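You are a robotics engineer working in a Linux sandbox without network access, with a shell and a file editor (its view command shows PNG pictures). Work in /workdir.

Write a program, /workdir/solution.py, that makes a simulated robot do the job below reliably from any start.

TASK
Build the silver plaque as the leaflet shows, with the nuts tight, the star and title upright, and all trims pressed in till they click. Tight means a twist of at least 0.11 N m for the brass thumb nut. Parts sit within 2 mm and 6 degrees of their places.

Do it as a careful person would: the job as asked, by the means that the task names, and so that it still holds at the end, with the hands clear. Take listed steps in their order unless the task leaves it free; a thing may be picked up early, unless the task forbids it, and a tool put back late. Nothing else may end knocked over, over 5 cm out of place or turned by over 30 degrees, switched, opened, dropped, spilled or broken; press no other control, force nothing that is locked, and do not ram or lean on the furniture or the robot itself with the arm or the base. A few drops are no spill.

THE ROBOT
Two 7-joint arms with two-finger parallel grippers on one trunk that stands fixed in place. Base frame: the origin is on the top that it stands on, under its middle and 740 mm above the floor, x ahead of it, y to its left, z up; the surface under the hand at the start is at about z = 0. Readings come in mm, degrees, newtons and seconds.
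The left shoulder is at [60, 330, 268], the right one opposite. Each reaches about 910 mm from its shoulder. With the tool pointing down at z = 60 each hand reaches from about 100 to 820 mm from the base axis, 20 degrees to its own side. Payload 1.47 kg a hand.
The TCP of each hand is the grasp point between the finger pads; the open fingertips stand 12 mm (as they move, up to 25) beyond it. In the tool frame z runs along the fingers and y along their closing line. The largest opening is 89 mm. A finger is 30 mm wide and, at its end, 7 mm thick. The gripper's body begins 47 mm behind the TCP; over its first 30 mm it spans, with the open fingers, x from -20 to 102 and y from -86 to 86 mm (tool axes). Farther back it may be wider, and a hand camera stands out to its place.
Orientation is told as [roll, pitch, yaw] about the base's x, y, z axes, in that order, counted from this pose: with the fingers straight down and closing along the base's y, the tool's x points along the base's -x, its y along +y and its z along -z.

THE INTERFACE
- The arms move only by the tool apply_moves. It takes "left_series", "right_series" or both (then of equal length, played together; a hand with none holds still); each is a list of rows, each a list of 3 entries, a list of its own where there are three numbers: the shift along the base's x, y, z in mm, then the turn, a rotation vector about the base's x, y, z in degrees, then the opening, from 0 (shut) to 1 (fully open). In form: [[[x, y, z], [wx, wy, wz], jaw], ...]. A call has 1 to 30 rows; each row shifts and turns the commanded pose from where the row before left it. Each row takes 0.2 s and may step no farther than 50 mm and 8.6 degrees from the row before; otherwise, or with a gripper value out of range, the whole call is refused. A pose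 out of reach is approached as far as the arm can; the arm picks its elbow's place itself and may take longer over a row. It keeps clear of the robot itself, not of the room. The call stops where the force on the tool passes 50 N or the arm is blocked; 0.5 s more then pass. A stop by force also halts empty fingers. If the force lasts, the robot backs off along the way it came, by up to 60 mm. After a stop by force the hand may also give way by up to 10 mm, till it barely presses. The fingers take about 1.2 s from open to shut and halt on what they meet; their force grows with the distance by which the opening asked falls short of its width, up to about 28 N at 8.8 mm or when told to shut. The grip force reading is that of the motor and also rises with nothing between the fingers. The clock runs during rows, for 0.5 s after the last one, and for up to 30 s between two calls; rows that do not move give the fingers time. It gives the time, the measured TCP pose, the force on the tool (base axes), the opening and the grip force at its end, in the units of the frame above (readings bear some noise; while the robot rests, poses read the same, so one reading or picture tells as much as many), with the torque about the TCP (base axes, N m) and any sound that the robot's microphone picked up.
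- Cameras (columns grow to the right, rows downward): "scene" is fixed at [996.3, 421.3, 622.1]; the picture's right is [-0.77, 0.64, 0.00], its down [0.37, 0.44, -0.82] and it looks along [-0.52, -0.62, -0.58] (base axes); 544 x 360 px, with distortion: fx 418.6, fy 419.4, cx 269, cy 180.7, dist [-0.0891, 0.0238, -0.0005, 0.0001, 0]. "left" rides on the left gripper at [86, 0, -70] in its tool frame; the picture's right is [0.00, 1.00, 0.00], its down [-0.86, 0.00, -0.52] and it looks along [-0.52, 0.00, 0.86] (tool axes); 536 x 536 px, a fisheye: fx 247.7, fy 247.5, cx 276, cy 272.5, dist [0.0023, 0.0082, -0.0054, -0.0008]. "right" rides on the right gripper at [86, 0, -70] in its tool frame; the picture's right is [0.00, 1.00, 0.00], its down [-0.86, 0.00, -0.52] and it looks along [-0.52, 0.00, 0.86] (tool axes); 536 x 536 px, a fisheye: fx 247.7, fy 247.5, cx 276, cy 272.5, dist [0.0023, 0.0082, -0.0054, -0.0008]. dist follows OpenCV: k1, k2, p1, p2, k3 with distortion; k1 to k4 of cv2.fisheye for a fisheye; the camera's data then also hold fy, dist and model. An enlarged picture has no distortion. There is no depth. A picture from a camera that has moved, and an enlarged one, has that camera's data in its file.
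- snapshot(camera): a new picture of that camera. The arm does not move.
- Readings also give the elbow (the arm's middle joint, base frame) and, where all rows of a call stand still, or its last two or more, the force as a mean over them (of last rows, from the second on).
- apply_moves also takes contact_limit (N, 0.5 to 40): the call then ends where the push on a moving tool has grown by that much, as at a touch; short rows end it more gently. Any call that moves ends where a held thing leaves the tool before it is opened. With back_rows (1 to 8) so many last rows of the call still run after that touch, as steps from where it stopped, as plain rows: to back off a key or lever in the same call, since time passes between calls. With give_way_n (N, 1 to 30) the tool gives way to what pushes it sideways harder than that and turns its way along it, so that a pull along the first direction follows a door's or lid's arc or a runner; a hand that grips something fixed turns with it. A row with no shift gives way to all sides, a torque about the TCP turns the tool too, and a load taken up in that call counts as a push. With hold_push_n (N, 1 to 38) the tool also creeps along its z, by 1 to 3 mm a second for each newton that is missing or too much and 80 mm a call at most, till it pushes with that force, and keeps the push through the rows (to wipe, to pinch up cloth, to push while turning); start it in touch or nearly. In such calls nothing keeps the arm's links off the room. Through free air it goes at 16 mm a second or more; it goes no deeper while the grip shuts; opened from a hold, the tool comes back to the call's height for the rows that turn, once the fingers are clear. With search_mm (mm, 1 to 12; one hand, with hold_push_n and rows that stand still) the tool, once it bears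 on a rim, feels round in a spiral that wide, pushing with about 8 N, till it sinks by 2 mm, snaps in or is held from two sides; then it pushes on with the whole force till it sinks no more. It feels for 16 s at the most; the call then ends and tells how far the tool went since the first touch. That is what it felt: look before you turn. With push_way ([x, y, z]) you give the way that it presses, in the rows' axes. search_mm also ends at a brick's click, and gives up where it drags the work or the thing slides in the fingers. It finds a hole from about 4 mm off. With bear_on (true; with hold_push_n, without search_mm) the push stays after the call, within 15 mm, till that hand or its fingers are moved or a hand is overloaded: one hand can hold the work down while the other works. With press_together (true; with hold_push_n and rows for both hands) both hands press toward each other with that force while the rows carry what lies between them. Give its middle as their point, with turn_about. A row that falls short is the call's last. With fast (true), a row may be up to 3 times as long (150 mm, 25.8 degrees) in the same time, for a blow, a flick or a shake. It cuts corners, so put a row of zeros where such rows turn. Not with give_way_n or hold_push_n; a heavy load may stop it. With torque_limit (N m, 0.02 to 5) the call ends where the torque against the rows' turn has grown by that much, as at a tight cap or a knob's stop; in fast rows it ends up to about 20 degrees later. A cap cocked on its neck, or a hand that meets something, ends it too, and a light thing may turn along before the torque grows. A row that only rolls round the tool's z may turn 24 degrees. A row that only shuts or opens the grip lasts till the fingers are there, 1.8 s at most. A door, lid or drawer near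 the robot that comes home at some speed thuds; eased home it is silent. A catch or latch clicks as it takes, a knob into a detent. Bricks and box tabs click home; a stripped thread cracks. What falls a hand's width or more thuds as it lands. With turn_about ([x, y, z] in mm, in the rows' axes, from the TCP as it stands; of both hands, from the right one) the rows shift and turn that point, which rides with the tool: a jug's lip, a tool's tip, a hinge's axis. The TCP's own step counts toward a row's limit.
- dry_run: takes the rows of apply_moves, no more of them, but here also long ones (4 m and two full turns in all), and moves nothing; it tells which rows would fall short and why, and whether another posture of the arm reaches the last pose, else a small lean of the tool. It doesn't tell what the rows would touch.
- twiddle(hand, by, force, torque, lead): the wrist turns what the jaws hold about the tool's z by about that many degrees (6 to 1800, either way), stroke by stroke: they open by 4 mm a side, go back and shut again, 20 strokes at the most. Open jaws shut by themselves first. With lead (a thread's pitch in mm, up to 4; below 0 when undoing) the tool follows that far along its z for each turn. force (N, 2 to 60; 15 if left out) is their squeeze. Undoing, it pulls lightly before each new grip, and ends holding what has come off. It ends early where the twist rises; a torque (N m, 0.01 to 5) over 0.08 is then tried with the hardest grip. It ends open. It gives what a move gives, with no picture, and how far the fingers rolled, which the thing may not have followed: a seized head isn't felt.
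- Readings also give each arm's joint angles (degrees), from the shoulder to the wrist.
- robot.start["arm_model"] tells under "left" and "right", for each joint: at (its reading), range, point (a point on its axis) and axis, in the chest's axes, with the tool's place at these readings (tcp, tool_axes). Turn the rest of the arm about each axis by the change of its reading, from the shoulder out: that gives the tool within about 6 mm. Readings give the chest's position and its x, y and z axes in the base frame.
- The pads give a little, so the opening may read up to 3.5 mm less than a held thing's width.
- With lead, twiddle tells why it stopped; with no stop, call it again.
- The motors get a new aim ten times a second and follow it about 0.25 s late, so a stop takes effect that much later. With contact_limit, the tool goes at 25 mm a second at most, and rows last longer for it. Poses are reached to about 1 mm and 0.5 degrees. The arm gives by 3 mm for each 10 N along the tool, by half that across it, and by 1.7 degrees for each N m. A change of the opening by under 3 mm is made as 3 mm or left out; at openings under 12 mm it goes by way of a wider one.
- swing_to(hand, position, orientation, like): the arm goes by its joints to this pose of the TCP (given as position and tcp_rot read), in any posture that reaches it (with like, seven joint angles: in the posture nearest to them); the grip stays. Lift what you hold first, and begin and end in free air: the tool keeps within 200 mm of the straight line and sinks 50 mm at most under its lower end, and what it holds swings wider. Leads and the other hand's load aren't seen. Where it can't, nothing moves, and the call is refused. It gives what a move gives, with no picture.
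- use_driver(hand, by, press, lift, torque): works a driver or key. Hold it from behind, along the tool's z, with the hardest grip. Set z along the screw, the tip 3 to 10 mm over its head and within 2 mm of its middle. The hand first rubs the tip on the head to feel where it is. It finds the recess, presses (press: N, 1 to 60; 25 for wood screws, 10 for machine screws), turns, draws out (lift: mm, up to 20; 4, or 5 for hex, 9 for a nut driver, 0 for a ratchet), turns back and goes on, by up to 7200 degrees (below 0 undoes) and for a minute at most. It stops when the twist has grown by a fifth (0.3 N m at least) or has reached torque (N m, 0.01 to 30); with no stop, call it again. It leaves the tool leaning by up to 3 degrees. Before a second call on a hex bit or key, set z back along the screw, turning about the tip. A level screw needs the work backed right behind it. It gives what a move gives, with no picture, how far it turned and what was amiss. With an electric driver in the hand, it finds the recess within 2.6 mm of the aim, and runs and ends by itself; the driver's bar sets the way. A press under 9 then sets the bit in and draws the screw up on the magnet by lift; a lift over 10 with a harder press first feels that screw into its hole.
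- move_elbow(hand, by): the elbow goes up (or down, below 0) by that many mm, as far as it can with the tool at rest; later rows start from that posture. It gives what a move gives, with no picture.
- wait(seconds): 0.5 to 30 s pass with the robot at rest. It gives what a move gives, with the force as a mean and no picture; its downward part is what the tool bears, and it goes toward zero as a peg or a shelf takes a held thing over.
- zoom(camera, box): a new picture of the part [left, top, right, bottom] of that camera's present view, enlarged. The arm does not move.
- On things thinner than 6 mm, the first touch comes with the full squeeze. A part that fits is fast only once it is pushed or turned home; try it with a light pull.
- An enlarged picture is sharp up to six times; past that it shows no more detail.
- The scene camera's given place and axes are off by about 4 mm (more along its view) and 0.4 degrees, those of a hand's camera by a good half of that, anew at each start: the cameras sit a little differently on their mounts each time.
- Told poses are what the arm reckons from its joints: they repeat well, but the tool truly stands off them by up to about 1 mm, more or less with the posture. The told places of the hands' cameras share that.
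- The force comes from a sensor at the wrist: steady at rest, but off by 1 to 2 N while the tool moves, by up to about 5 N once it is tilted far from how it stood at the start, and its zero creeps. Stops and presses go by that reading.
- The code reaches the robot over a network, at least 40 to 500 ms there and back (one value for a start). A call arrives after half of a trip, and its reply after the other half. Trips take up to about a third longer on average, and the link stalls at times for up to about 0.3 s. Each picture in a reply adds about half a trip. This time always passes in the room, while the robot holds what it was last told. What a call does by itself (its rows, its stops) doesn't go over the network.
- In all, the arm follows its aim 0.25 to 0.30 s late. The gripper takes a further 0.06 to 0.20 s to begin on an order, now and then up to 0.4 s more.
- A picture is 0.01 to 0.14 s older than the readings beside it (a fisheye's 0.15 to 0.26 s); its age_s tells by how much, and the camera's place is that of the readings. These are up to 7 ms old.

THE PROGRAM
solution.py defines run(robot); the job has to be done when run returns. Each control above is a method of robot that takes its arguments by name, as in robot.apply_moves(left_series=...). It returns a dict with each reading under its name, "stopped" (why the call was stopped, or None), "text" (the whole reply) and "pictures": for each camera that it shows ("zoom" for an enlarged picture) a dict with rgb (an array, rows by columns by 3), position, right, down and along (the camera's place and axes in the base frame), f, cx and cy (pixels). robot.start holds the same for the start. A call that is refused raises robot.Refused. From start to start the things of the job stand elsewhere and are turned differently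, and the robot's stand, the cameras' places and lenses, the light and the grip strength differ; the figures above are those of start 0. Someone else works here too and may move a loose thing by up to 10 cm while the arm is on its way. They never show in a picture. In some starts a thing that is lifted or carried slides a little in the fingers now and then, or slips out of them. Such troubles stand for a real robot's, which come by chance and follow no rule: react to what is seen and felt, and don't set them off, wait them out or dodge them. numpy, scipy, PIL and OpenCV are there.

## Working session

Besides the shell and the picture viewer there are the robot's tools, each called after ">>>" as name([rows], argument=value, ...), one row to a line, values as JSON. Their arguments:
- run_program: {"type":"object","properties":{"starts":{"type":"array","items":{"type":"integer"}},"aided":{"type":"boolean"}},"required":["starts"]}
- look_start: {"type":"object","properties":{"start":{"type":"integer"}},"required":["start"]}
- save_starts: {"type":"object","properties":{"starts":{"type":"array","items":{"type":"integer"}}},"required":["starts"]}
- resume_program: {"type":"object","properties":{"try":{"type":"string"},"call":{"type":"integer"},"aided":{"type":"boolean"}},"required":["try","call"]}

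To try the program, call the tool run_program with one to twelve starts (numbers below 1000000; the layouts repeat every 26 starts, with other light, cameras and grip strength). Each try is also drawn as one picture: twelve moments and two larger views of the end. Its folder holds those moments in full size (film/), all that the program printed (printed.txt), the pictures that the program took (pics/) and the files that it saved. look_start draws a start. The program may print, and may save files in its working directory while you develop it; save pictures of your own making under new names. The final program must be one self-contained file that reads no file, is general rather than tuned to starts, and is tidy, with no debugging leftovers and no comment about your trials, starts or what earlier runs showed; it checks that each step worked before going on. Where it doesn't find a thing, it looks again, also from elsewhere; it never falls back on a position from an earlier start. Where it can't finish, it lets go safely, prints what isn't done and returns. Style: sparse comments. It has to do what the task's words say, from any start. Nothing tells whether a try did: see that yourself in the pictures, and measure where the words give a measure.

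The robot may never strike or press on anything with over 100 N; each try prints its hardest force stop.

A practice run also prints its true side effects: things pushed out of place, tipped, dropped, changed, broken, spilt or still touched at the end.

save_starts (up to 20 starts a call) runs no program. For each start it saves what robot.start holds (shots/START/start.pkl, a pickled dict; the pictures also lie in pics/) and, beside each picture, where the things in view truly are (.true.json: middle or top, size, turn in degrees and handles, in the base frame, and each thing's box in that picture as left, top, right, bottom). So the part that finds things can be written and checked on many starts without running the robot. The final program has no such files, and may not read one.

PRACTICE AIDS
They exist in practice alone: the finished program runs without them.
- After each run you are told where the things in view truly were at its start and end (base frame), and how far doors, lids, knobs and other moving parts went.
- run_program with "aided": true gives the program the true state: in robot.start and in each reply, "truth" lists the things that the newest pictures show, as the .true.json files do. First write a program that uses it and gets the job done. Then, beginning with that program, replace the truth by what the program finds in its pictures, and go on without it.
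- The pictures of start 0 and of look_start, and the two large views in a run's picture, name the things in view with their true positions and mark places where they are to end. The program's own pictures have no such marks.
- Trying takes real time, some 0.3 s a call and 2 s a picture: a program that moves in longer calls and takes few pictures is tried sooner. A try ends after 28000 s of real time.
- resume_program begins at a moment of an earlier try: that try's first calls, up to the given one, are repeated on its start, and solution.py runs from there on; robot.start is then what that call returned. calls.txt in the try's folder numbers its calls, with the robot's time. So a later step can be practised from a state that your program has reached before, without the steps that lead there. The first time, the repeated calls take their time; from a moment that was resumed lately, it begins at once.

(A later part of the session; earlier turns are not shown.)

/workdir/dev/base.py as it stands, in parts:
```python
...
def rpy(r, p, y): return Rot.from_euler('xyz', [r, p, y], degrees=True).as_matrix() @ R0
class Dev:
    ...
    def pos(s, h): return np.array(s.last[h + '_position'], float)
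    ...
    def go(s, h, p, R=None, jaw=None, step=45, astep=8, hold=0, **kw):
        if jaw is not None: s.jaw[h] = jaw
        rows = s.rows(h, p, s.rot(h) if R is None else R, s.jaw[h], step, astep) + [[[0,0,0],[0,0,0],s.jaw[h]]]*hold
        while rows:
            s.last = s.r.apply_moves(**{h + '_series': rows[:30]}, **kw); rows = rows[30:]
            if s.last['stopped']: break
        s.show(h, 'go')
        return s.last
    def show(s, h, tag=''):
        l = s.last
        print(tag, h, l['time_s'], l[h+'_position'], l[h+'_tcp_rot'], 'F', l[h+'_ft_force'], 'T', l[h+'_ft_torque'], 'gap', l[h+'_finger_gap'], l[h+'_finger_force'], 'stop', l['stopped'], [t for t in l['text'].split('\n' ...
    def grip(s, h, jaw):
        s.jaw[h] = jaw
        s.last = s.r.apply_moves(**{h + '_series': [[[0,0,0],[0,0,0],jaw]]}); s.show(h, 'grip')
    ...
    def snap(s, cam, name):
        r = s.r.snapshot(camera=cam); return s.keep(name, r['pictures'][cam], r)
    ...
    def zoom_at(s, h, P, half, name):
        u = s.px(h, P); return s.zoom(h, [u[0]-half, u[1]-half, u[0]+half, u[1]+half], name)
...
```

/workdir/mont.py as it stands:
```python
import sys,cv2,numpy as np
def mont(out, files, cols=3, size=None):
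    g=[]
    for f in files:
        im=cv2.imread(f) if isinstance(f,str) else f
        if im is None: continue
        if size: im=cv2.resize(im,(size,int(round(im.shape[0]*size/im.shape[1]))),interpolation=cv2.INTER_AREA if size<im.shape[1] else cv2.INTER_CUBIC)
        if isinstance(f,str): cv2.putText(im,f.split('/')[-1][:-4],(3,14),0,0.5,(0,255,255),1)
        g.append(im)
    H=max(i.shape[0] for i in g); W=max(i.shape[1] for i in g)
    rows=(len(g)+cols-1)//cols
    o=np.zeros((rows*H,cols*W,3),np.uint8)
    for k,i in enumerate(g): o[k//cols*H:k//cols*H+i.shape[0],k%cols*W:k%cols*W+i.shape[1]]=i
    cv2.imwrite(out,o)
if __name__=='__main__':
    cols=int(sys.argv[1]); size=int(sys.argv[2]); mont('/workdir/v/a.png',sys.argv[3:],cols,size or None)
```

View /workdir/v/a.png

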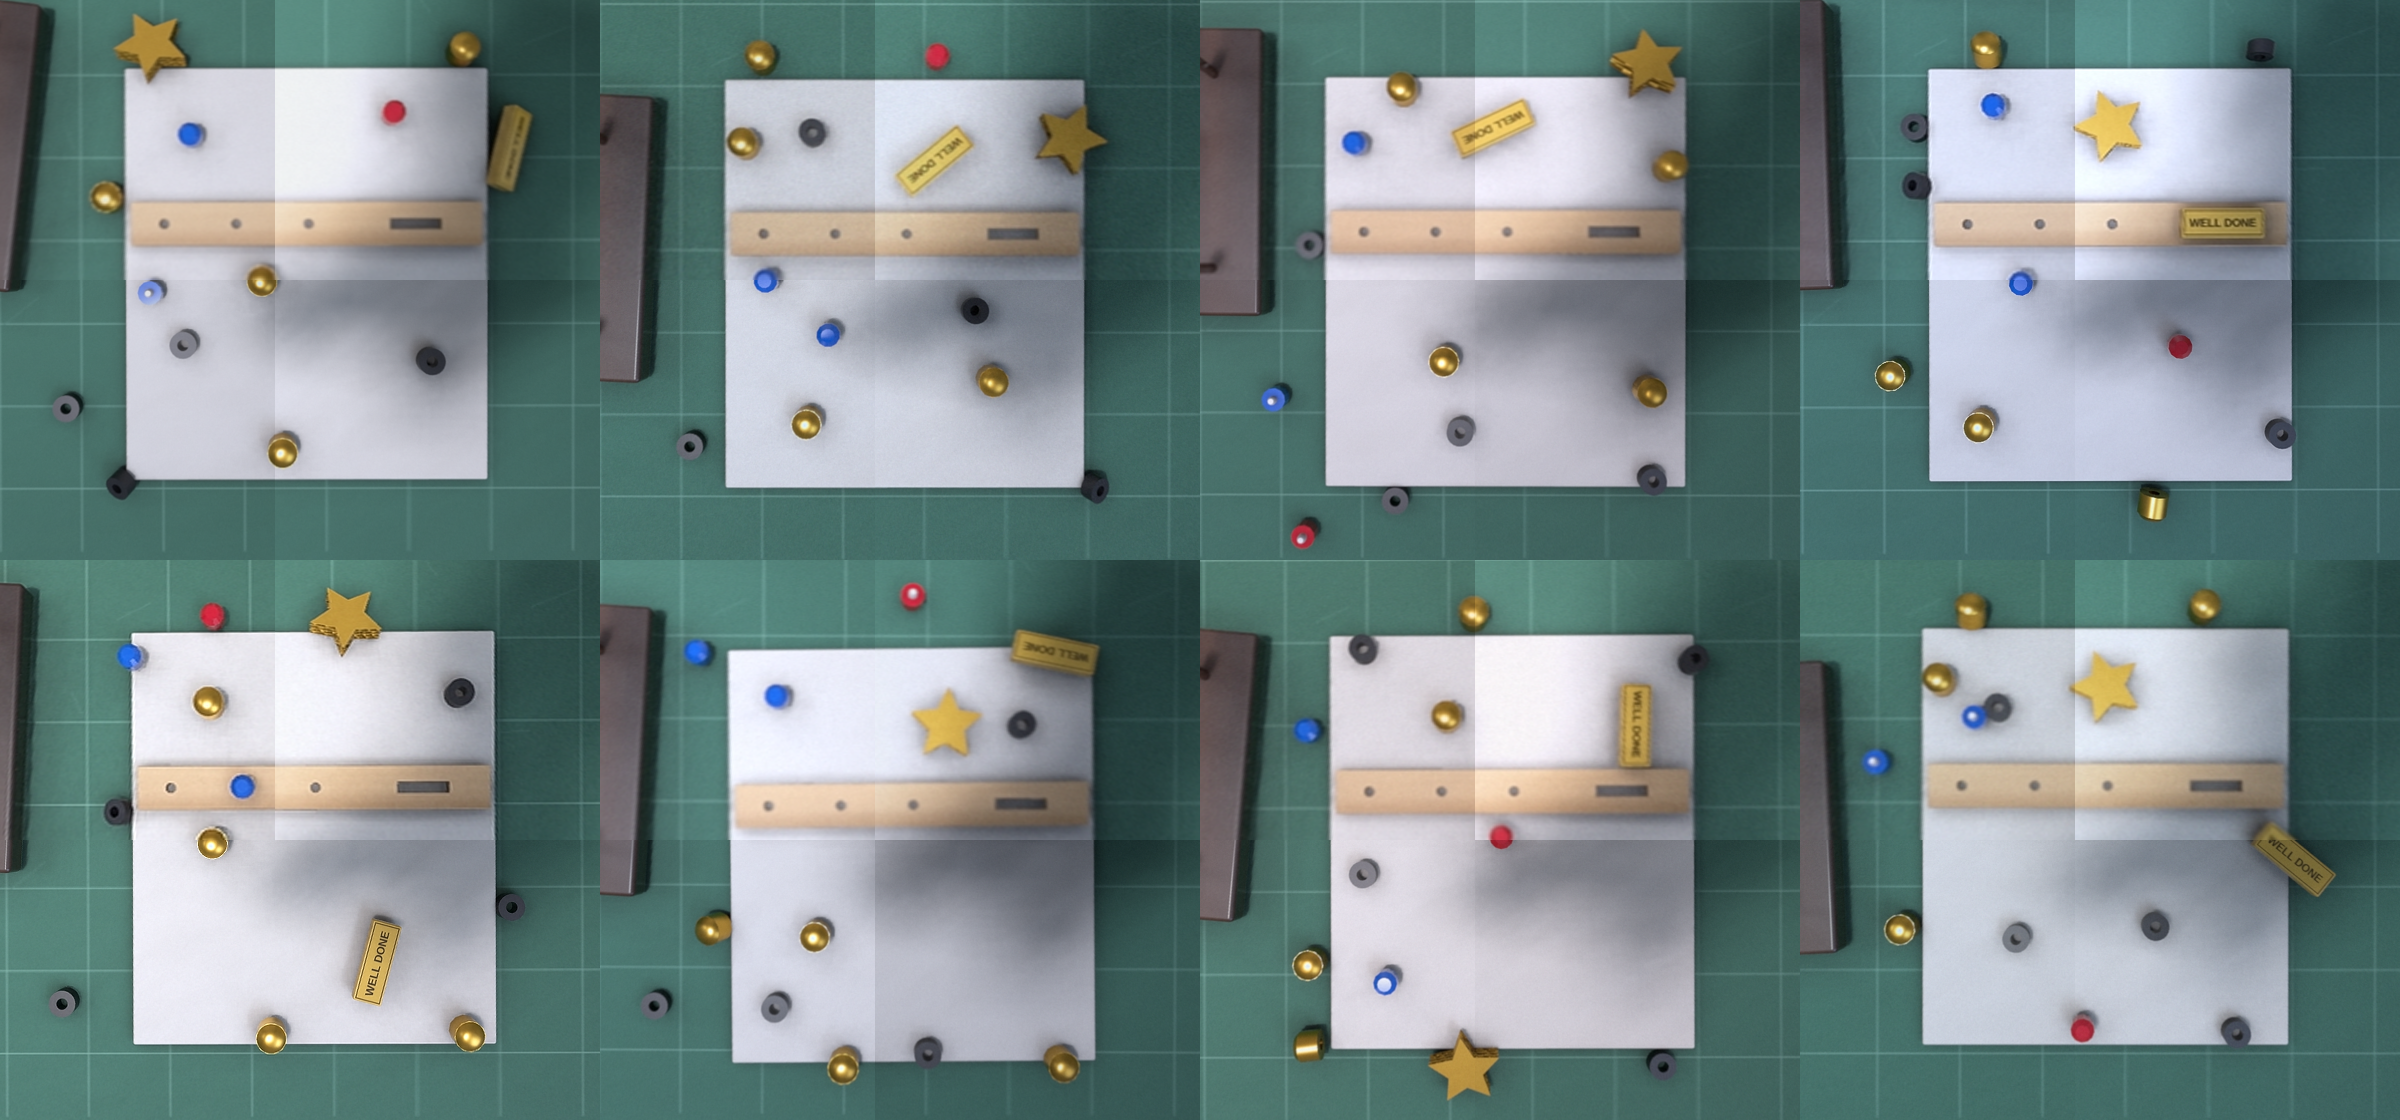

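View /workdir/v/b.png

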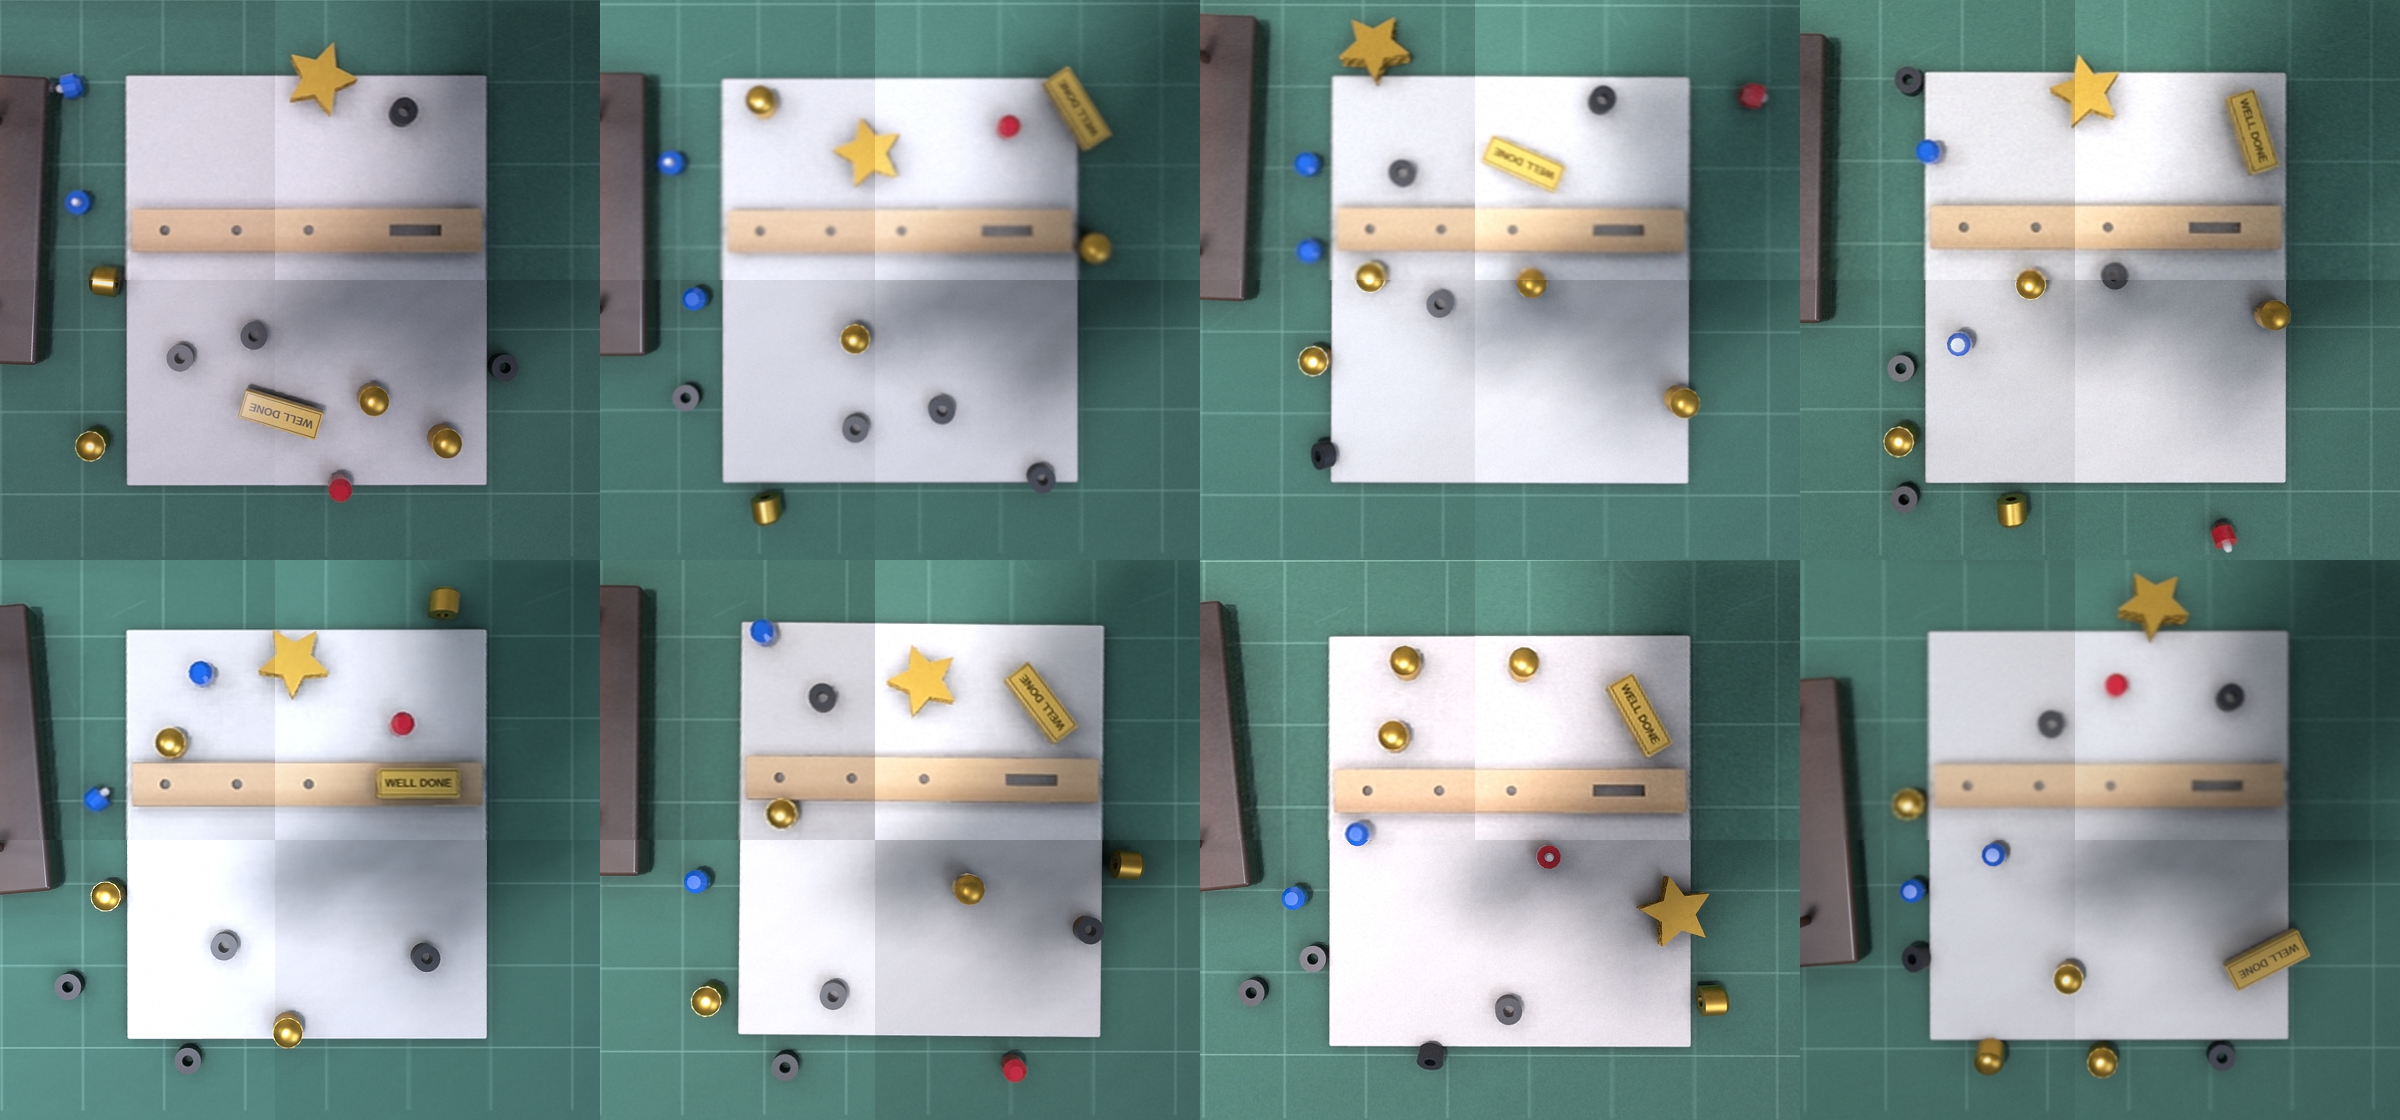

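View /workdir/v/c.png

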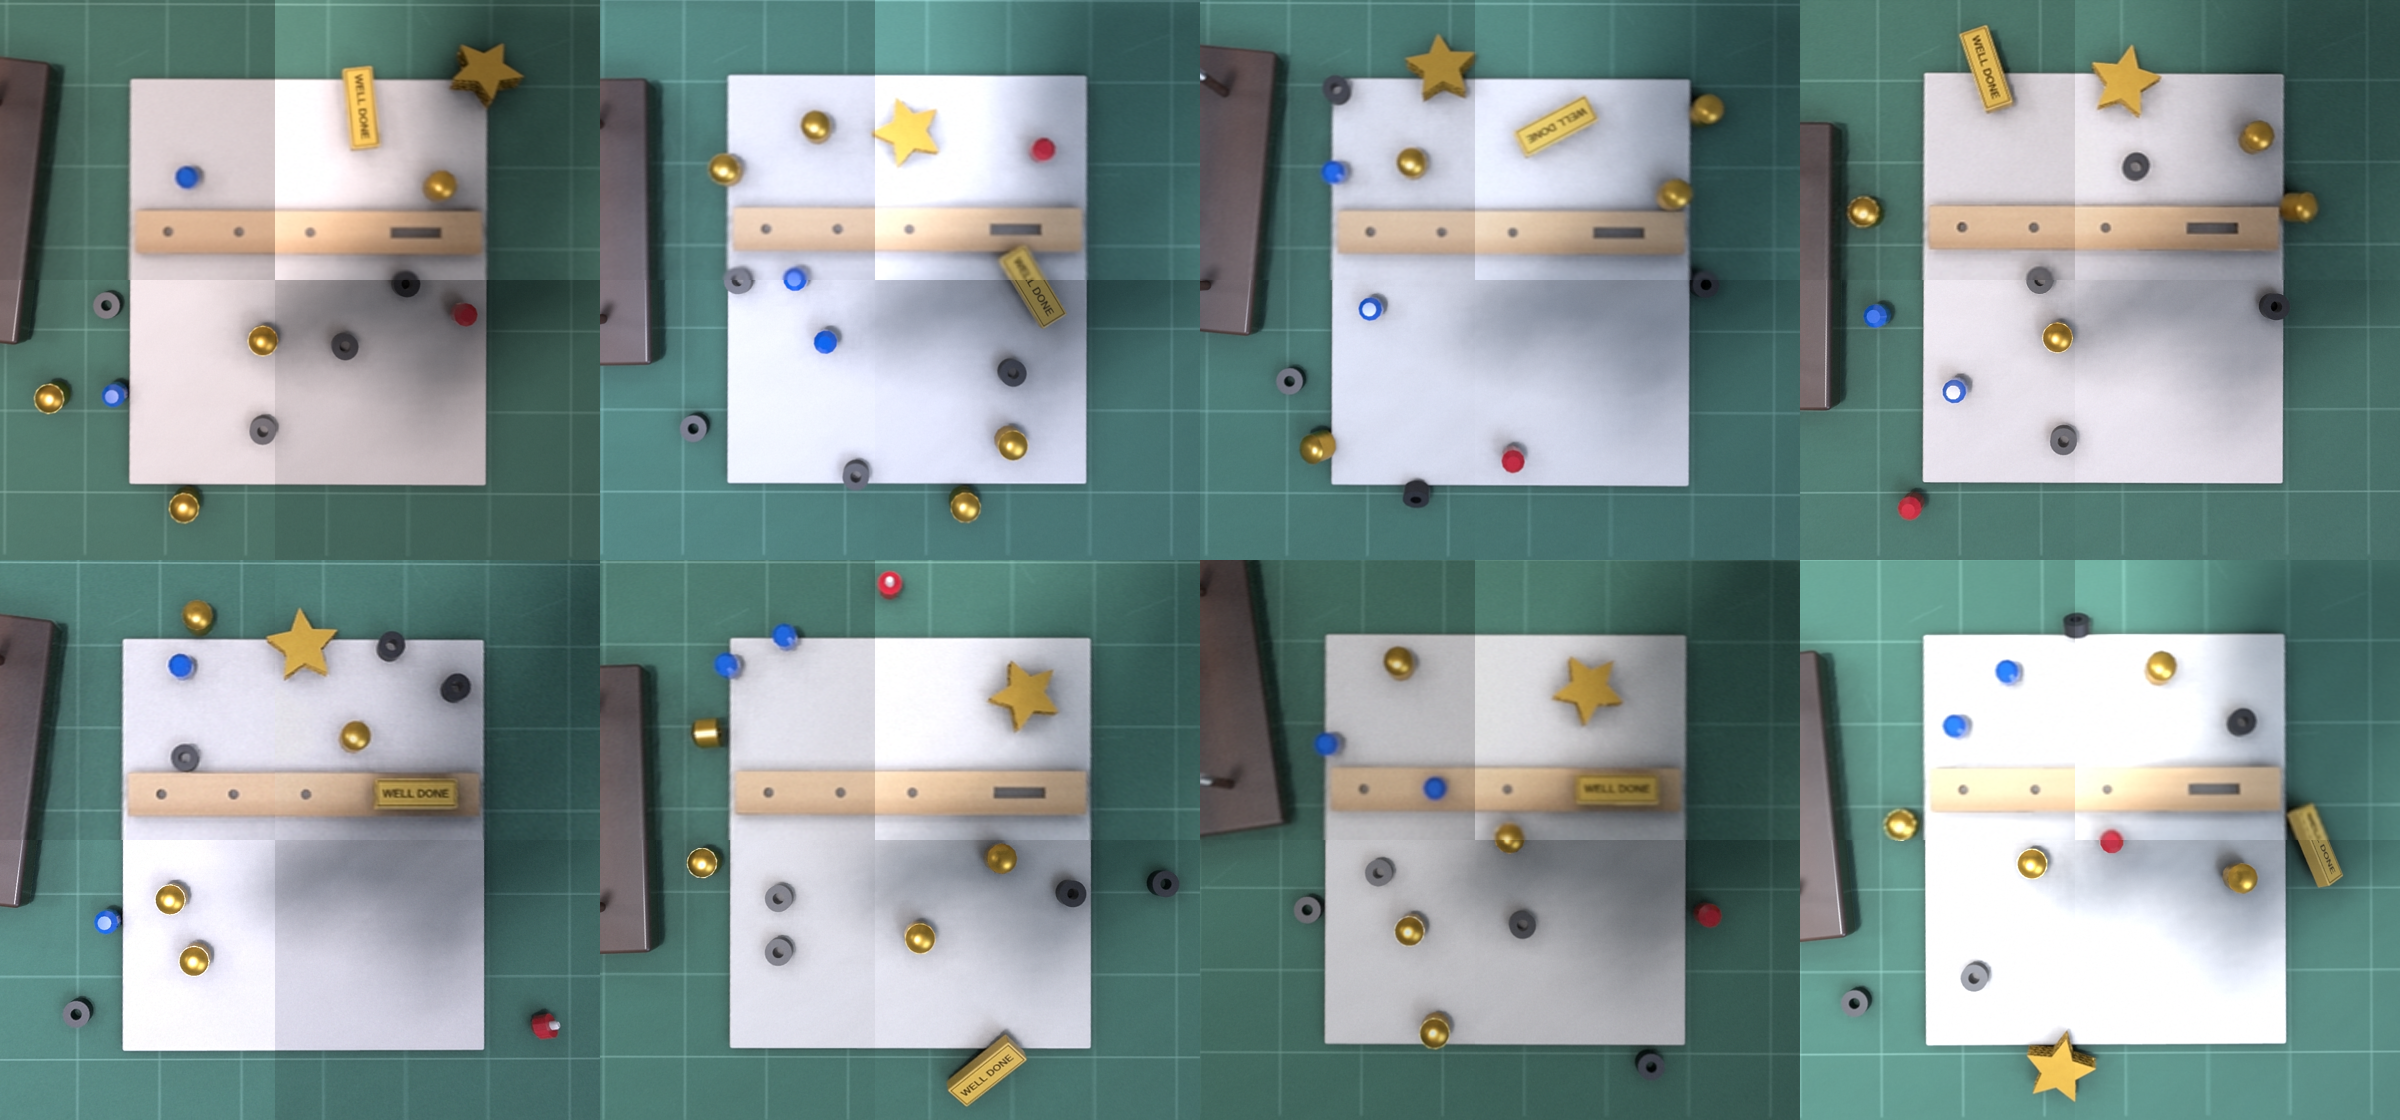

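```bash
cd /workdir
cat > dev/e3.py <<'E'
def run(robot):
    d = Dev(robot); T = robot.start
    Z=[0,0,0]
    d.go('left', [480, 440, 60], rpy(0,0,0))
    for k in range(3):
        d.last = robot.apply_moves(left_series=[[Z,Z,1]]); d.show('left','zero')
    for k in range(4):
        d.last = robot.apply_moves(left_series=[[[0.3,0,0],Z,1]]); d.show('left','dx.3')
    for g in (89,65,45,30,18,12,0):
        d.go('left', [480, 440, 34], rpy(0,0,0), jaw=g/89, hold=5) if g==89 else d.grip('left', g/89)
        d.go('left', [480, 440, 5], step=1.2, contact_limit=2)
        d.last = robot.wait(seconds=0.5); d.show('left','wait')
        d.last = robot.apply_moves(left_series=[[[0,0,34-d.pos('left')[2]],Z,d.jaw['left']]])
    d.go('left', [500, 150, 200], rpy(0,0,0))
    d.go('right', [500, -90, 200], rpy(0,0,-90)); 
    d.go('right', [500, -40, 260], rpy(0,0,-90)@Rot.from_euler('y',0,degrees=True).as_matrix())
    d.go('right', [500, -20, 260], Rot.from_euler('x',60,degrees=True).as_matrix()@rpy(0,0,90) if 0 else rpy(0,0,-90))
    d.go('right', [500, -60, 260], rpy(0,0,-270+180))
    d.go('right', [500, -60, 260], rpy(0,0,-180))
    d.go('right', [500, -60, 260], rpy(0,0,-270))
    d.go('right', [500, -10, 170], rpy(0,-59,-270))
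    for g in (0,18,65):
        d.grip('left', g/89)
        for yaw in (0,90):
            d.go('left', [500, 150, 200], rpy(0,0,yaw))
            d.zoom_at('right', [500,150,240], 90, f'g{g}_{yaw}')
    d.snap('right','full')
E
cat dev/base.py dev/e3.py > solution.py
```

```text
(no output)
```

>>> run_program(starts=[14])

```text
start 14: the program ran to its end; ended at 99 s after 60 calls; force stops 0; side effects: none; picture: runs/008_start14/film.png
truly, at the start (base frame, mm): plaque back middle [433.0, 14.0, 31.0], turned 95.0 degrees; brown window card middle [391.0, -255.0, 17.0], turned 90.0 degrees; black window card middle [549.0, -369.0, 17.0], turned 90.0 degrees; blue window card middle [391.0, -141.0, 17.0], turned 90.0 degrees; red window card middle [549.0, -255.0, 17.0], turned 90.0 degrees; silver window card middle [391.0, -369.0, 17.0], turned 90.0 degrees; mirror tile middle [549.0, -141.0, 16.0], turned 90.0 degrees; black collar middle [572.0, 90.0, 4.0], turned 96.0 degrees; black collar middle [547.0, 185.0, 10.0], turned -125.0 degrees; black collar middle [554.0, 306.0, 10.0], turned 101.0 degrees; black collar middle [617.0, 162.0, 4.0], turned -105.0 degrees; brass thumb nut middle [426.0, 154.0, 14.0], turned -148.0 degrees; brass thumb nut middle [517.0, 114.0, 8.0], turned 139.0 degrees; brass thumb nut middle [597.0, 223.0, 14.0], turned -131.0 degrees; brass thumb nut middle [340.0, 318.0, 9.0], turned -95.0 degrees; blue gem stud middle [458.0, 108.0, 7.0], turned -139.0 degrees
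truly, at the end (base frame, mm): plaque back middle [433.0, 14.0, 31.0], turned 95.0 degrees; brown window card middle [391.0, -255.0, 17.0], turned 90.0 degrees; black window card middle [549.0, -369.0, 17.0], turned 90.0 degrees; blue window card middle [391.0, -141.0, 17.0], turned 90.0 degrees; red window card middle [549.0, -255.0, 17.0], turned 90.0 degrees; silver window card middle [391.0, -369.0, 17.0], turned 90.0 degrees; mirror tile middle [549.0, -141.0, 16.0], turned 90.0 degrees; black collar middle [572.0, 90.0, 4.0], turned 96.0 degrees; black collar middle [547.0, 185.0, 10.0], turned -125.0 degrees; black collar middle [554.0, 306.0, 10.0], turned 101.0 degrees; black collar middle [617.0, 162.0, 4.0], turned -105.0 degrees; brass thumb nut middle [426.0, 154.0, 14.0], turned -148.0 degrees; brass thumb nut middle [517.0, 114.0, 8.0], turned 139.0 degrees; brass thumb nut middle [597.0, 223.0, 14.0], turned -131.0 degrees; brass thumb nut middle [340.0, 318.0, 9.0], turned -95.0 degrees; blue gem stud middle [458.0, 108.0, 7.0], turned -139.0 degrees
22.4 stop stopped in row 10 (left hand): the force on the tool changed by as much as was asked; the commanded pose now lies on the row's line, as far along as the tool got ["stopped in row 10 (left hand): the force on the tool changed by as much as was asked; the commanded pose now lies on the row's line, as far along as the tool got"]
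wait left 56.0 [480.9, 439.9, 24.0] [0.1, 0.0, -0.1] F [0.0, -0.3, 0.6] T [0.04, 0.01, 0.0] gap 0.0 22.4 stop None []
go left 59.4 [501.4, 150.5, 200.7] [0.2, 0.1, 0.1] F [0.3, 0.6, 0.3] T [-0.07, 0.03, -0.01] gap 0.0 22.6 stop None []
go right 62.6 [500.2, -89.7, 199.5] [-0.3, 0.0, -90.1] F [-0.2, -0.2, -0.4] T [0.02, -0.01, 0.0] gap 88.8 0.1 stop None []
go right 63.8 [499.7, -39.8, 260.3] [0.3, 0.0, -90.2] F [0.1, 0.1, 0.3] T [-0.01, 0.01, -0.01] gap 88.8 0.1 stop None []
go right 64.8 [500.5, -20.8, 259.8] [0.2, 0.0, -89.7] F [-0.2, -0.2, -0.2] T [0.0, -0.01, 0.0] gap 88.8 0.0 stop None []
go right 65.9 [499.9, -59.1, 260.4] [-0.4, 0.0, -90.1] F [0.0, 0.4, 0.1] T [-0.06, 0.02, 0.0] gap 88.8 0.0 stop None []
go right 69.1 [500.3, -60.0, 260.3] [0.4, -0.1, 179.9] F [-0.3, 0.8, -0.1] T [-0.08, -0.01, 0.0] gap 88.8 0.1 stop None []
go right 72.3 [499.9, -59.9, 260.0] [-0.3, 0.1, 90.3] F [0.2, -0.1, 0.0] T [0.01, 0.04, 0.01] gap 88.8 0.0 stop None []
go right 74.6 [499.9, -10.8, 170.9] [0.1, -58.9, 90.3] F [-0.1, -0.1, 0.1] T [0.0, 0.04, 0.0] gap 88.8 0.0 stop None []
grip left 75.6 [500.5, 149.7, 200.2] [0.1, 0.0, -0.1] F [0.0, -0.2, 0.3] T [0.03, -0.01, 0.01] gap 0.0 23.3 stop None []
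go left 76.8 [499.8, 150.1, 200.3] [0.1, 0.0, -0.1] F [0.0, -0.1, 0.3] T [0.02, 0.0, 0.0] gap 0.0 22.7 stop None []
go left 80.3 [500.2, 150.2, 200.2] [-0.1, 0.1, 90.4] F [-0.1, 0.2, 0.5] T [-0.03, -0.02, 0.0] gap 0.0 22.6 stop None []
grip left 82.3 [500.2, 150.2, 200.2] [-0.1, 0.1, 90.3] F [-0.1, 0.2, 0.3] T [-0.02, -0.01, 0.0] gap 18.1 0.1 stop None []
go left 85.5 [500.5, 150.3, 200.5] [-0.5, -0.1, -0.1] F [0.1, -0.4, 0.4] T [0.06, 0.02, -0.01] gap 18.1 0.2 stop None []
go left 89.4 [499.9, 150.6, 199.5] [0.3, 0.2, 90.1] F [0.2, 0.2, 0.4] T [-0.02, 0.01, -0.01] gap 18.1 0.2 stop None []
grip left 91.5 [499.8, 150.2, 199.4] [0.3, 0.2, 90.0] F [-0.2, -0.2, 0.6] T [0.02, -0.03, 0.0] gap 64.8 0.1 stop None []
go left 94.7 [500.0, 150.0, 200.0] [-0.1, 0.1, 0.0] F [-0.2, -0.2, 0.4] T [0.04, -0.03, 0.0] gap 64.8 0.0 stop None []
go left 98.3 [500.1, 150.5, 200.2] [0.2, -0.2, 90.1] F [-0.2, 0.0, 0.4] T [0.01, -0.04, 0.0] gap 64.8 0.1 stop None []
```

```bash
cd /workdir/runs/008_start14; head -30 printed.txt | cut -c1-140; python3 ../../mont.py 3 400 g0_0.png g18_0.png g65_0.png g0_90.png g18_90.png g65_90.png
```

```text
go left 2.3 [480.2, 440.4, 59.9] [-0.1, 0.2, -0.1] F [0.0, 0.0, 0.1] T [0.01, -0.01, 0.0] gap 88.8 0.1 stop None []
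zero left 3.3 [479.9, 440.6, 59.9] [0.0, 0.0, -0.1] F [-0.1, 0.1, 0.0] T [-0.01, -0.02, 0.0] gap 88.8 0.0 stop None []
zero left 4.2 [480.0, 440.6, 59.9] [0.0, 0.0, 0.0] F [0.2, 0.3, 0.0] T [-0.05, 0.03, 0.0] gap 88.8 0.2 stop None []
zero left 5.2 [480.0, 440.6, 59.9] [0.0, 0.0, 0.0] F [0.0, 0.1, 0.1] T [-0.01, -0.01, 0.0] gap 88.8 0.0 stop None []
dx.3 left 6.2 [480.0, 440.6, 59.9] [0.0, 0.0, -0.1] F [0.1, 0.1, 0.0] T [-0.01, 0.02, 0.0] gap 88.8 0.2 stop None []
dx.3 left 7.2 [480.8, 440.2, 59.6] [0.0, 0.0, 0.0] F [0.1, 0.0, -0.2] T [0.0, 0.01, 0.0] gap 88.8 0.1 stop None []
dx.3 left 8.1 [480.7, 440.1, 59.6] [0.0, 0.0, 0.0] F [0.0, -0.1, 0.1] T [0.02, -0.01, 0.0] gap 88.8 0.0 stop None []
dx.3 left 9.1 [480.7, 440.1, 59.7] [0.0, 0.0, 0.0] F [0.0, 0.2, 0.2] T [-0.03, -0.01, 0.0] gap 88.8 0.0 stop None []
go left 11.1 [480.4, 440.1, 34.7] [0.0, 0.0, 0.0] F [0.0, 0.2, 0.0] T [-0.03, 0.0, 0.0] gap 88.8 0.2 stop None []
go left 16.1 [480.9, 440.9, 12.0] [0.0, 0.1, 0.0] F [-0.3, 0.5, 0.5] T [-0.04, -0.01, -0.01] gap 88.8 0.0 stop stopped in row 21 (left hand)
wait left 17.3 [480.9, 440.8, 12.1] [0.0, 0.0, 0.0] F [0.0, 0.0, 0.4] T [0.01, 0.0, 0.0] gap 88.8 0.0 stop None []
grip left 19.8 [480.6, 439.9, 33.8] [0.0, 0.0, 0.0] F [0.0, 0.2, 0.3] T [-0.03, 0.0, 0.0] gap 64.8 0.1 stop None []
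go left 23.4 [480.9, 440.3, 19.9] [0.0, 0.0, 0.0] F [-0.1, 0.2, 0.8] T [0.0, -0.01, 0.0] gap 64.8 0.1 stop stopped in row 14 (left hand): th
wait left 24.6 [480.8, 440.2, 19.9] [0.0, 0.0, 0.0] F [0.0, 0.3, 0.5] T [-0.04, -0.02, 0.01] gap 64.8 0.0 stop None []
grip left 27.0 [480.5, 440.1, 33.9] [0.0, 0.0, -0.1] F [-0.1, 0.0, 0.2] T [-0.01, -0.02, 0.0] gap 44.8 0.0 stop None []
go left 29.8 [480.8, 439.9, 23.3] [0.0, 0.0, -0.1] F [-0.1, -0.1, 0.2] T [0.01, -0.02, 0.0] gap 44.8 0.0 stop stopped in row 11 (left hand):
wait left 31.1 [480.8, 440.0, 23.3] [0.0, 0.0, -0.1] F [-0.1, 0.2, 0.3] T [-0.02, -0.03, 0.0] gap 44.8 0.0 stop None []
grip left 33.5 [480.4, 439.7, 33.6] [0.1, 0.0, -0.1] F [-0.1, 0.2, 0.1] T [-0.03, -0.03, 0.0] gap 30.0 0.0 stop None []
go left 36.1 [480.6, 440.1, 24.6] [0.0, 0.1, -0.1] F [-0.4, 0.4, 0.5] T [-0.03, -0.04, 0.0] gap 30.0 0.0 stop stopped in row 9 (left hand): 
wait left 37.4 [480.6, 440.1, 24.6] [0.1, 0.0, -0.1] F [0.0, 0.0, 0.2] T [0.01, -0.01, 0.0] gap 30.0 0.0 stop None []
grip left 39.5 [480.3, 440.4, 33.8] [0.1, 0.0, -0.1] F [-0.2, 0.1, -0.1] T [0.0, -0.03, 0.0] gap 18.1 0.0 stop None []
go left 42.2 [480.7, 440.1, 25.0] [0.0, 0.0, -0.1] F [-0.2, 0.0, 0.4] T [0.02, -0.02, 0.0] gap 18.1 0.1 stop stopped in row 9 (left hand): t
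wait left 43.4 [480.7, 440.1, 25.0] [0.1, 0.0, -0.1] F [-0.1, -0.1, 0.3] T [0.01, -0.03, 0.0] gap 18.1 0.1 stop None []
grip left 45.8 [480.4, 440.3, 34.3] [0.1, 0.0, -0.1] F [0.0, 0.0, 0.1] T [0.0, 0.0, 0.0] gap 11.8 0.1 stop None []
go left 48.5 [480.2, 440.3, 24.9] [0.0, 0.0, -0.1] F [0.1, 0.2, 0.8] T [0.01, 0.01, 0.0] gap 11.8 0.1 stop stopped in row 10 (left hand): th
wait left 49.7 [480.2, 440.3, 24.9] [0.1, 0.0, -0.1] F [0.0, 0.0, 0.6] T [0.01, -0.01, 0.01] gap 11.8 0.0 stop None []
grip left 52.0 [480.8, 440.3, 33.8] [0.1, 0.0, -0.1] F [0.2, -0.1, -0.2] T [0.01, 0.02, 0.0] gap 0.0 23.1 stop None []
go left 54.8 [480.9, 440.0, 24.0] [0.1, 0.0, -0.1] F [0.1, 0.0, 0.6] T [0.01, 0.02, 0.0] gap 0.0 22.4 stop stopped in row 10 (left hand): th
wait left 56.0 [480.9, 439.9, 24.0] [0.1, 0.0, -0.1] F [0.0, -0.3, 0.6] T [0.04, 0.01, 0.0] gap 0.0 22.4 stop None []
go left 59.4 [501.4, 150.5, 200.7] [0.2, 0.1, 0.1] F [0.3, 0.6, 0.3] T [-0.07, 0.03, -0.01] gap 0.0 22.6 stop None []
```

View /workdir/v/a.png

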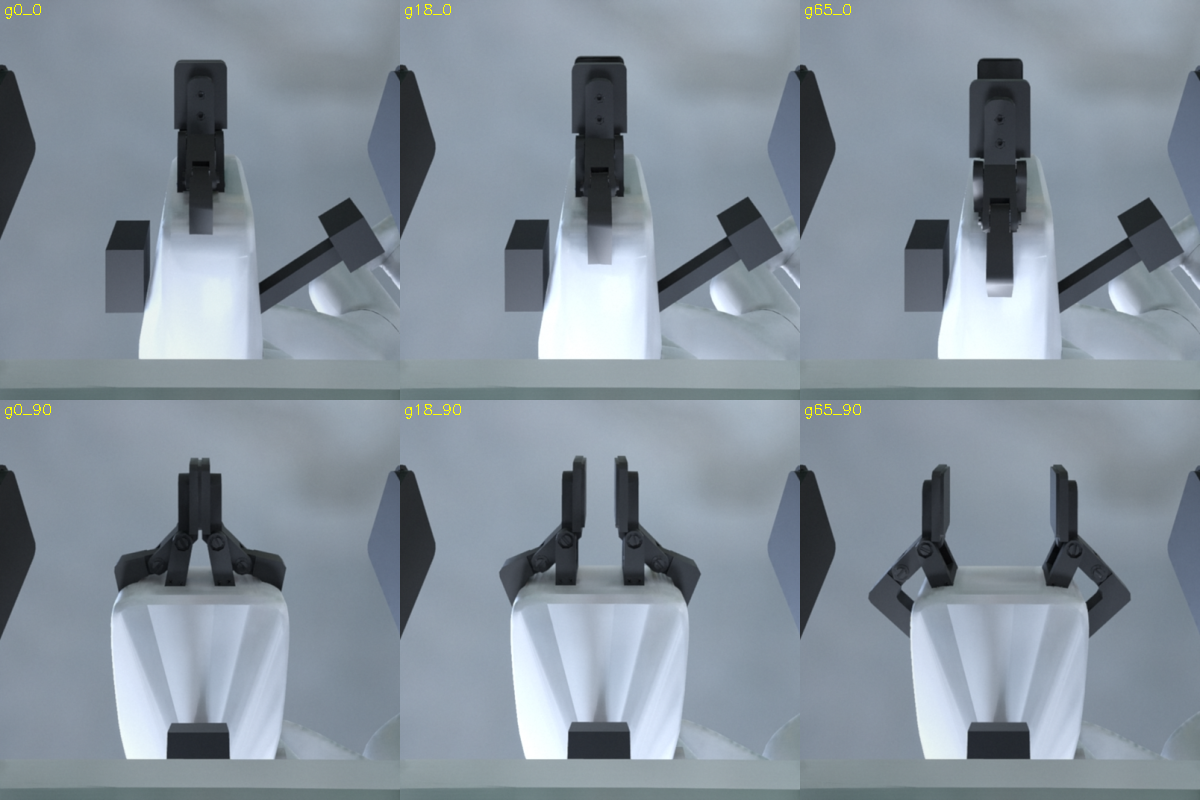

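```bash
cd /workdir
cat > dev/e4.py <<'E'
def run(robot):
    d = Dev(robot); T = robot.start; show=d.show; d.show=lambda *a:None
    yc=215; X=lambda r:300+(r-560+20)*0.6; Y=lambda c:yc-195+(c+50)*0.6
    things={'gemside':[458,108,7],'gem':[X(672),Y(201),14],'title':[X(783),Y(418),18],'star':[X(664),Y(293),12],'nut':[426,154,14],'collar':[547,185,10],'nutside':[340,318,9],'hole':[X(783),Y(237),14]}
    for n,P in things.items():
        P=np.array(P,float); print(n,P)
        d.go('left', P+[-86,0,55], rpy(0,0,90)) if 0 else None
        if n=='gemside': d.go('left',[520,230,200],rpy(0,0,90)); d.go('left',[520,230,200],rpy(0,0,180))
        d.go('left', [P[0]-86,P[1],90] if P[0]>420 else [P[0],P[1]+86,90], rpy(0,0,180) if P[0]>420 else rpy(0,0,90))
        d.zoom_at('left', P, 45, n+'_top')
        d.go('left', [P[0]+30,P[1],90], rpy(0,0,180))
        d.go('left', [P[0]+25,P[1],50], rpy(0,20,180)) if n!='gemside' else d.go('left', [P[0]+25,P[1],70], rpy(0,10,180))
        d.zoom_at('left', P, 45, n+'_side')
        d.go('left', [P[0]+30,P[1],100], rpy(0,0,180))
    d.show=show
    Rx=lambda a:Rot.from_euler('x',a,degrees=True).as_matrix()
    d.go('left',[480,150,220],rpy(0,0,90), jaw=0.06)
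    d.go('left',[480,100,220],rpy(0,0,180))
    d.go('left',[480,100,220],Rx(-90)@rpy(0,0,180))
    print(d.last['left_joint angles'])
    d.go('right',[480,-150,220],rpy(0,0,-90), jaw=0.3)
    d.go('right',[480,-100,220],Rx(90)@rpy(0,0,-90))
    print(d.last['right_joint angles'])
    d.go('left',[480,25,220],Rx(-90)@rpy(0,0,180))
    for y in (-70,-50,-40,-33,-29,-27):
        d.go('right',[480,y,220],Rx(90)@rpy(0,0,-90), step=10)
    d.zoom_at('right',[480,0,220],60,'ho_r'); d.zoom_at('left',[480,0,220],60,'ho_l')
E
cat dev/base.py dev/e4.py > solution.py
```

```text
(no output)
```

>>> run_program(starts=[14])

```text
start 14: the program ran to its end; ended at 97 s after 64 calls; force stops 0; side effects: none; picture: runs/009_start14/film.png
truly, at the start (base frame, mm): plaque back middle [433.0, 14.0, 31.0], turned 95.0 degrees; brown window card middle [391.0, -255.0, 17.0], turned 90.0 degrees; black window card middle [549.0, -369.0, 17.0], turned 90.0 degrees; blue window card middle [391.0, -141.0, 17.0], turned 90.0 degrees; red window card middle [549.0, -255.0, 17.0], turned 90.0 degrees; silver window card middle [391.0, -369.0, 17.0], turned 90.0 degrees; mirror tile middle [549.0, -141.0, 16.0], turned 90.0 degrees; black collar middle [572.0, 90.0, 4.0], turned 96.0 degrees; black collar middle [547.0, 185.0, 10.0], turned -125.0 degrees; black collar middle [554.0, 306.0, 10.0], turned 101.0 degrees; black collar middle [617.0, 162.0, 4.0], turned -105.0 degrees; brass thumb nut middle [426.0, 154.0, 14.0], turned -148.0 degrees; brass thumb nut middle [517.0, 114.0, 8.0], turned 139.0 degrees; brass thumb nut middle [597.0, 223.0, 14.0], turned -131.0 degrees; brass thumb nut middle [340.0, 318.0, 9.0], turned -95.0 degrees; blue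 gem stud middle [458.0, 108.0, 7.0], turned -139.0 degrees
truly, at the end (base frame, mm): plaque back middle [434.0, 14.0, 31.0], turned 95.0 degrees; brown window card middle [391.0, -255.0, 17.0], turned 90.0 degrees; black window card middle [549.0, -369.0, 17.0], turned 90.0 degrees; blue window card middle [391.0, -141.0, 17.0], turned 90.0 degrees; red window card middle [549.0, -255.0, 17.0], turned 90.0 degrees; silver window card middle [391.0, -369.0, 17.0], turned 90.0 degrees; mirror tile middle [549.0, -141.0, 16.0], turned 90.0 degrees; black collar middle [572.0, 90.0, 4.0], turned 96.0 degrees; black collar middle [547.0, 185.0, 10.0], turned -125.0 degrees; black collar middle [554.0, 306.0, 10.0], turned 101.0 degrees; black collar middle [617.0, 162.0, 4.0], turned -105.0 degrees; brass thumb nut middle [426.0, 154.0, 14.0], turned -148.0 degrees; brass thumb nut middle [517.0, 114.0, 8.0], turned 139.0 degrees; brass thumb nut middle [597.0, 223.0, 14.0], turned -131.0 degrees; brass thumb nut middle [340.0, 318.0, 9.0], turned -95.0 degrees; blue gem stud middle [458.0, 108.0, 7.0], turned -139.0 degrees
gemside [458. 108.   7.]
gem [379.2 170.6  14. ]
title [445.8 300.8  18. ]
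star [374.4 225.8  12. ]
nut [426. 154.  14.]
collar [547. 185.  10.]
nutside [340. 318.   9.]
hole [445.8 192.2  14. ]
go left 74.8 [479.8, 150.7, 219.9] [-0.2, 0.1, 90.2] F [0.5, -0.4, 0.0] T [0.05, 0.07, 0.0] gap 5.9 0.1 stop None []
go left 78.0 [479.9, 99.9, 220.1] [-0.2, -0.1, -179.9] F [0.3, 0.2, 0.3] T [-0.01, 0.04, 0.01] gap 5.9 0.0 stop None []
go left 81.3 [480.1, 100.1, 219.8] [90.3, 0.3, 180.0] F [0.1, -0.3, 0.0] T [0.01, 0.01, -0.05] gap 5.9 0.0 stop None []
[12.1, 17.3, -15.6, 131.5, 90.2, 95.6, -58.6]
go right 84.5 [480.4, -149.9, 219.9] [-0.1, 0.2, -90.2] F [0.0, 0.1, -0.2] T [-0.01, 0.0, 0.0] gap 27.4 0.2 stop None []
go right 87.7 [479.9, -98.9, 219.9] [65.4, 90.0, -24.5] F [0.4, -0.6, -0.7] T [0.1, 0.04, 0.07] gap 27.4 0.1 stop None []
[111.7, -44.1, -106.7, 133.4, 64.3, 55.8, -140.7]
go left 88.9 [480.8, 25.3, 219.7] [90.2, -0.2, 179.9] F [-0.4, -0.5, 0.2] T [0.06, 0.02, 0.04] gap 5.9 0.1 stop None []
go right 90.2 [479.7, -69.8, 219.6] [42.9, 90.0, -47.2] F [0.3, 0.1, -0.3] T [0.04, 0.05, 0.01] gap 27.4 0.0 stop None []
go right 91.5 [479.4, -50.0, 220.3] [40.6, 90.0, -49.6] F [0.3, -0.2, 0.0] T [-0.01, 0.04, 0.04] gap 27.4 0.2 stop None []
go right 92.7 [480.5, -39.5, 220.2] [29.9, 89.9, -59.8] F [0.1, 0.0, -0.3] T [0.04, 0.04, 0.0] gap 27.4 0.1 stop None []
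go right 93.7 [479.8, -33.6, 220.0] [36.6, 90.0, -53.5] F [0.1, 0.0, -0.4] T [0.06, 0.04, 0.01] gap 27.4 0.1 stop None []
go right 94.7 [480.7, -29.0, 220.0] [30.3, 89.9, -60.0] F [0.2, 0.1, -0.7] T [0.1, 0.03, 0.03] gap 27.4 0.0 stop None []
go right 95.7 [479.9, -26.9, 219.3] [28.0, 90.0, -61.8] F [0.2, 0.0, -0.3] T [0.05, 0.03, 0.03] gap 27.4 0.1 stop None []
```

```bash
cd /workdir/runs/009_start14; python3 ../../mont.py 6 330 gemside_top.png gemside_side.png gem_top.png gem_side.png title_top.png title_side.png star_top.png star_side.png nut_top.png nut_side.png collar_top.png collar_side.png nutside_top.png nutside_side.png hole_top.png hole_side.png ho_r.png ho_l.png
```

```text
(no output)
```

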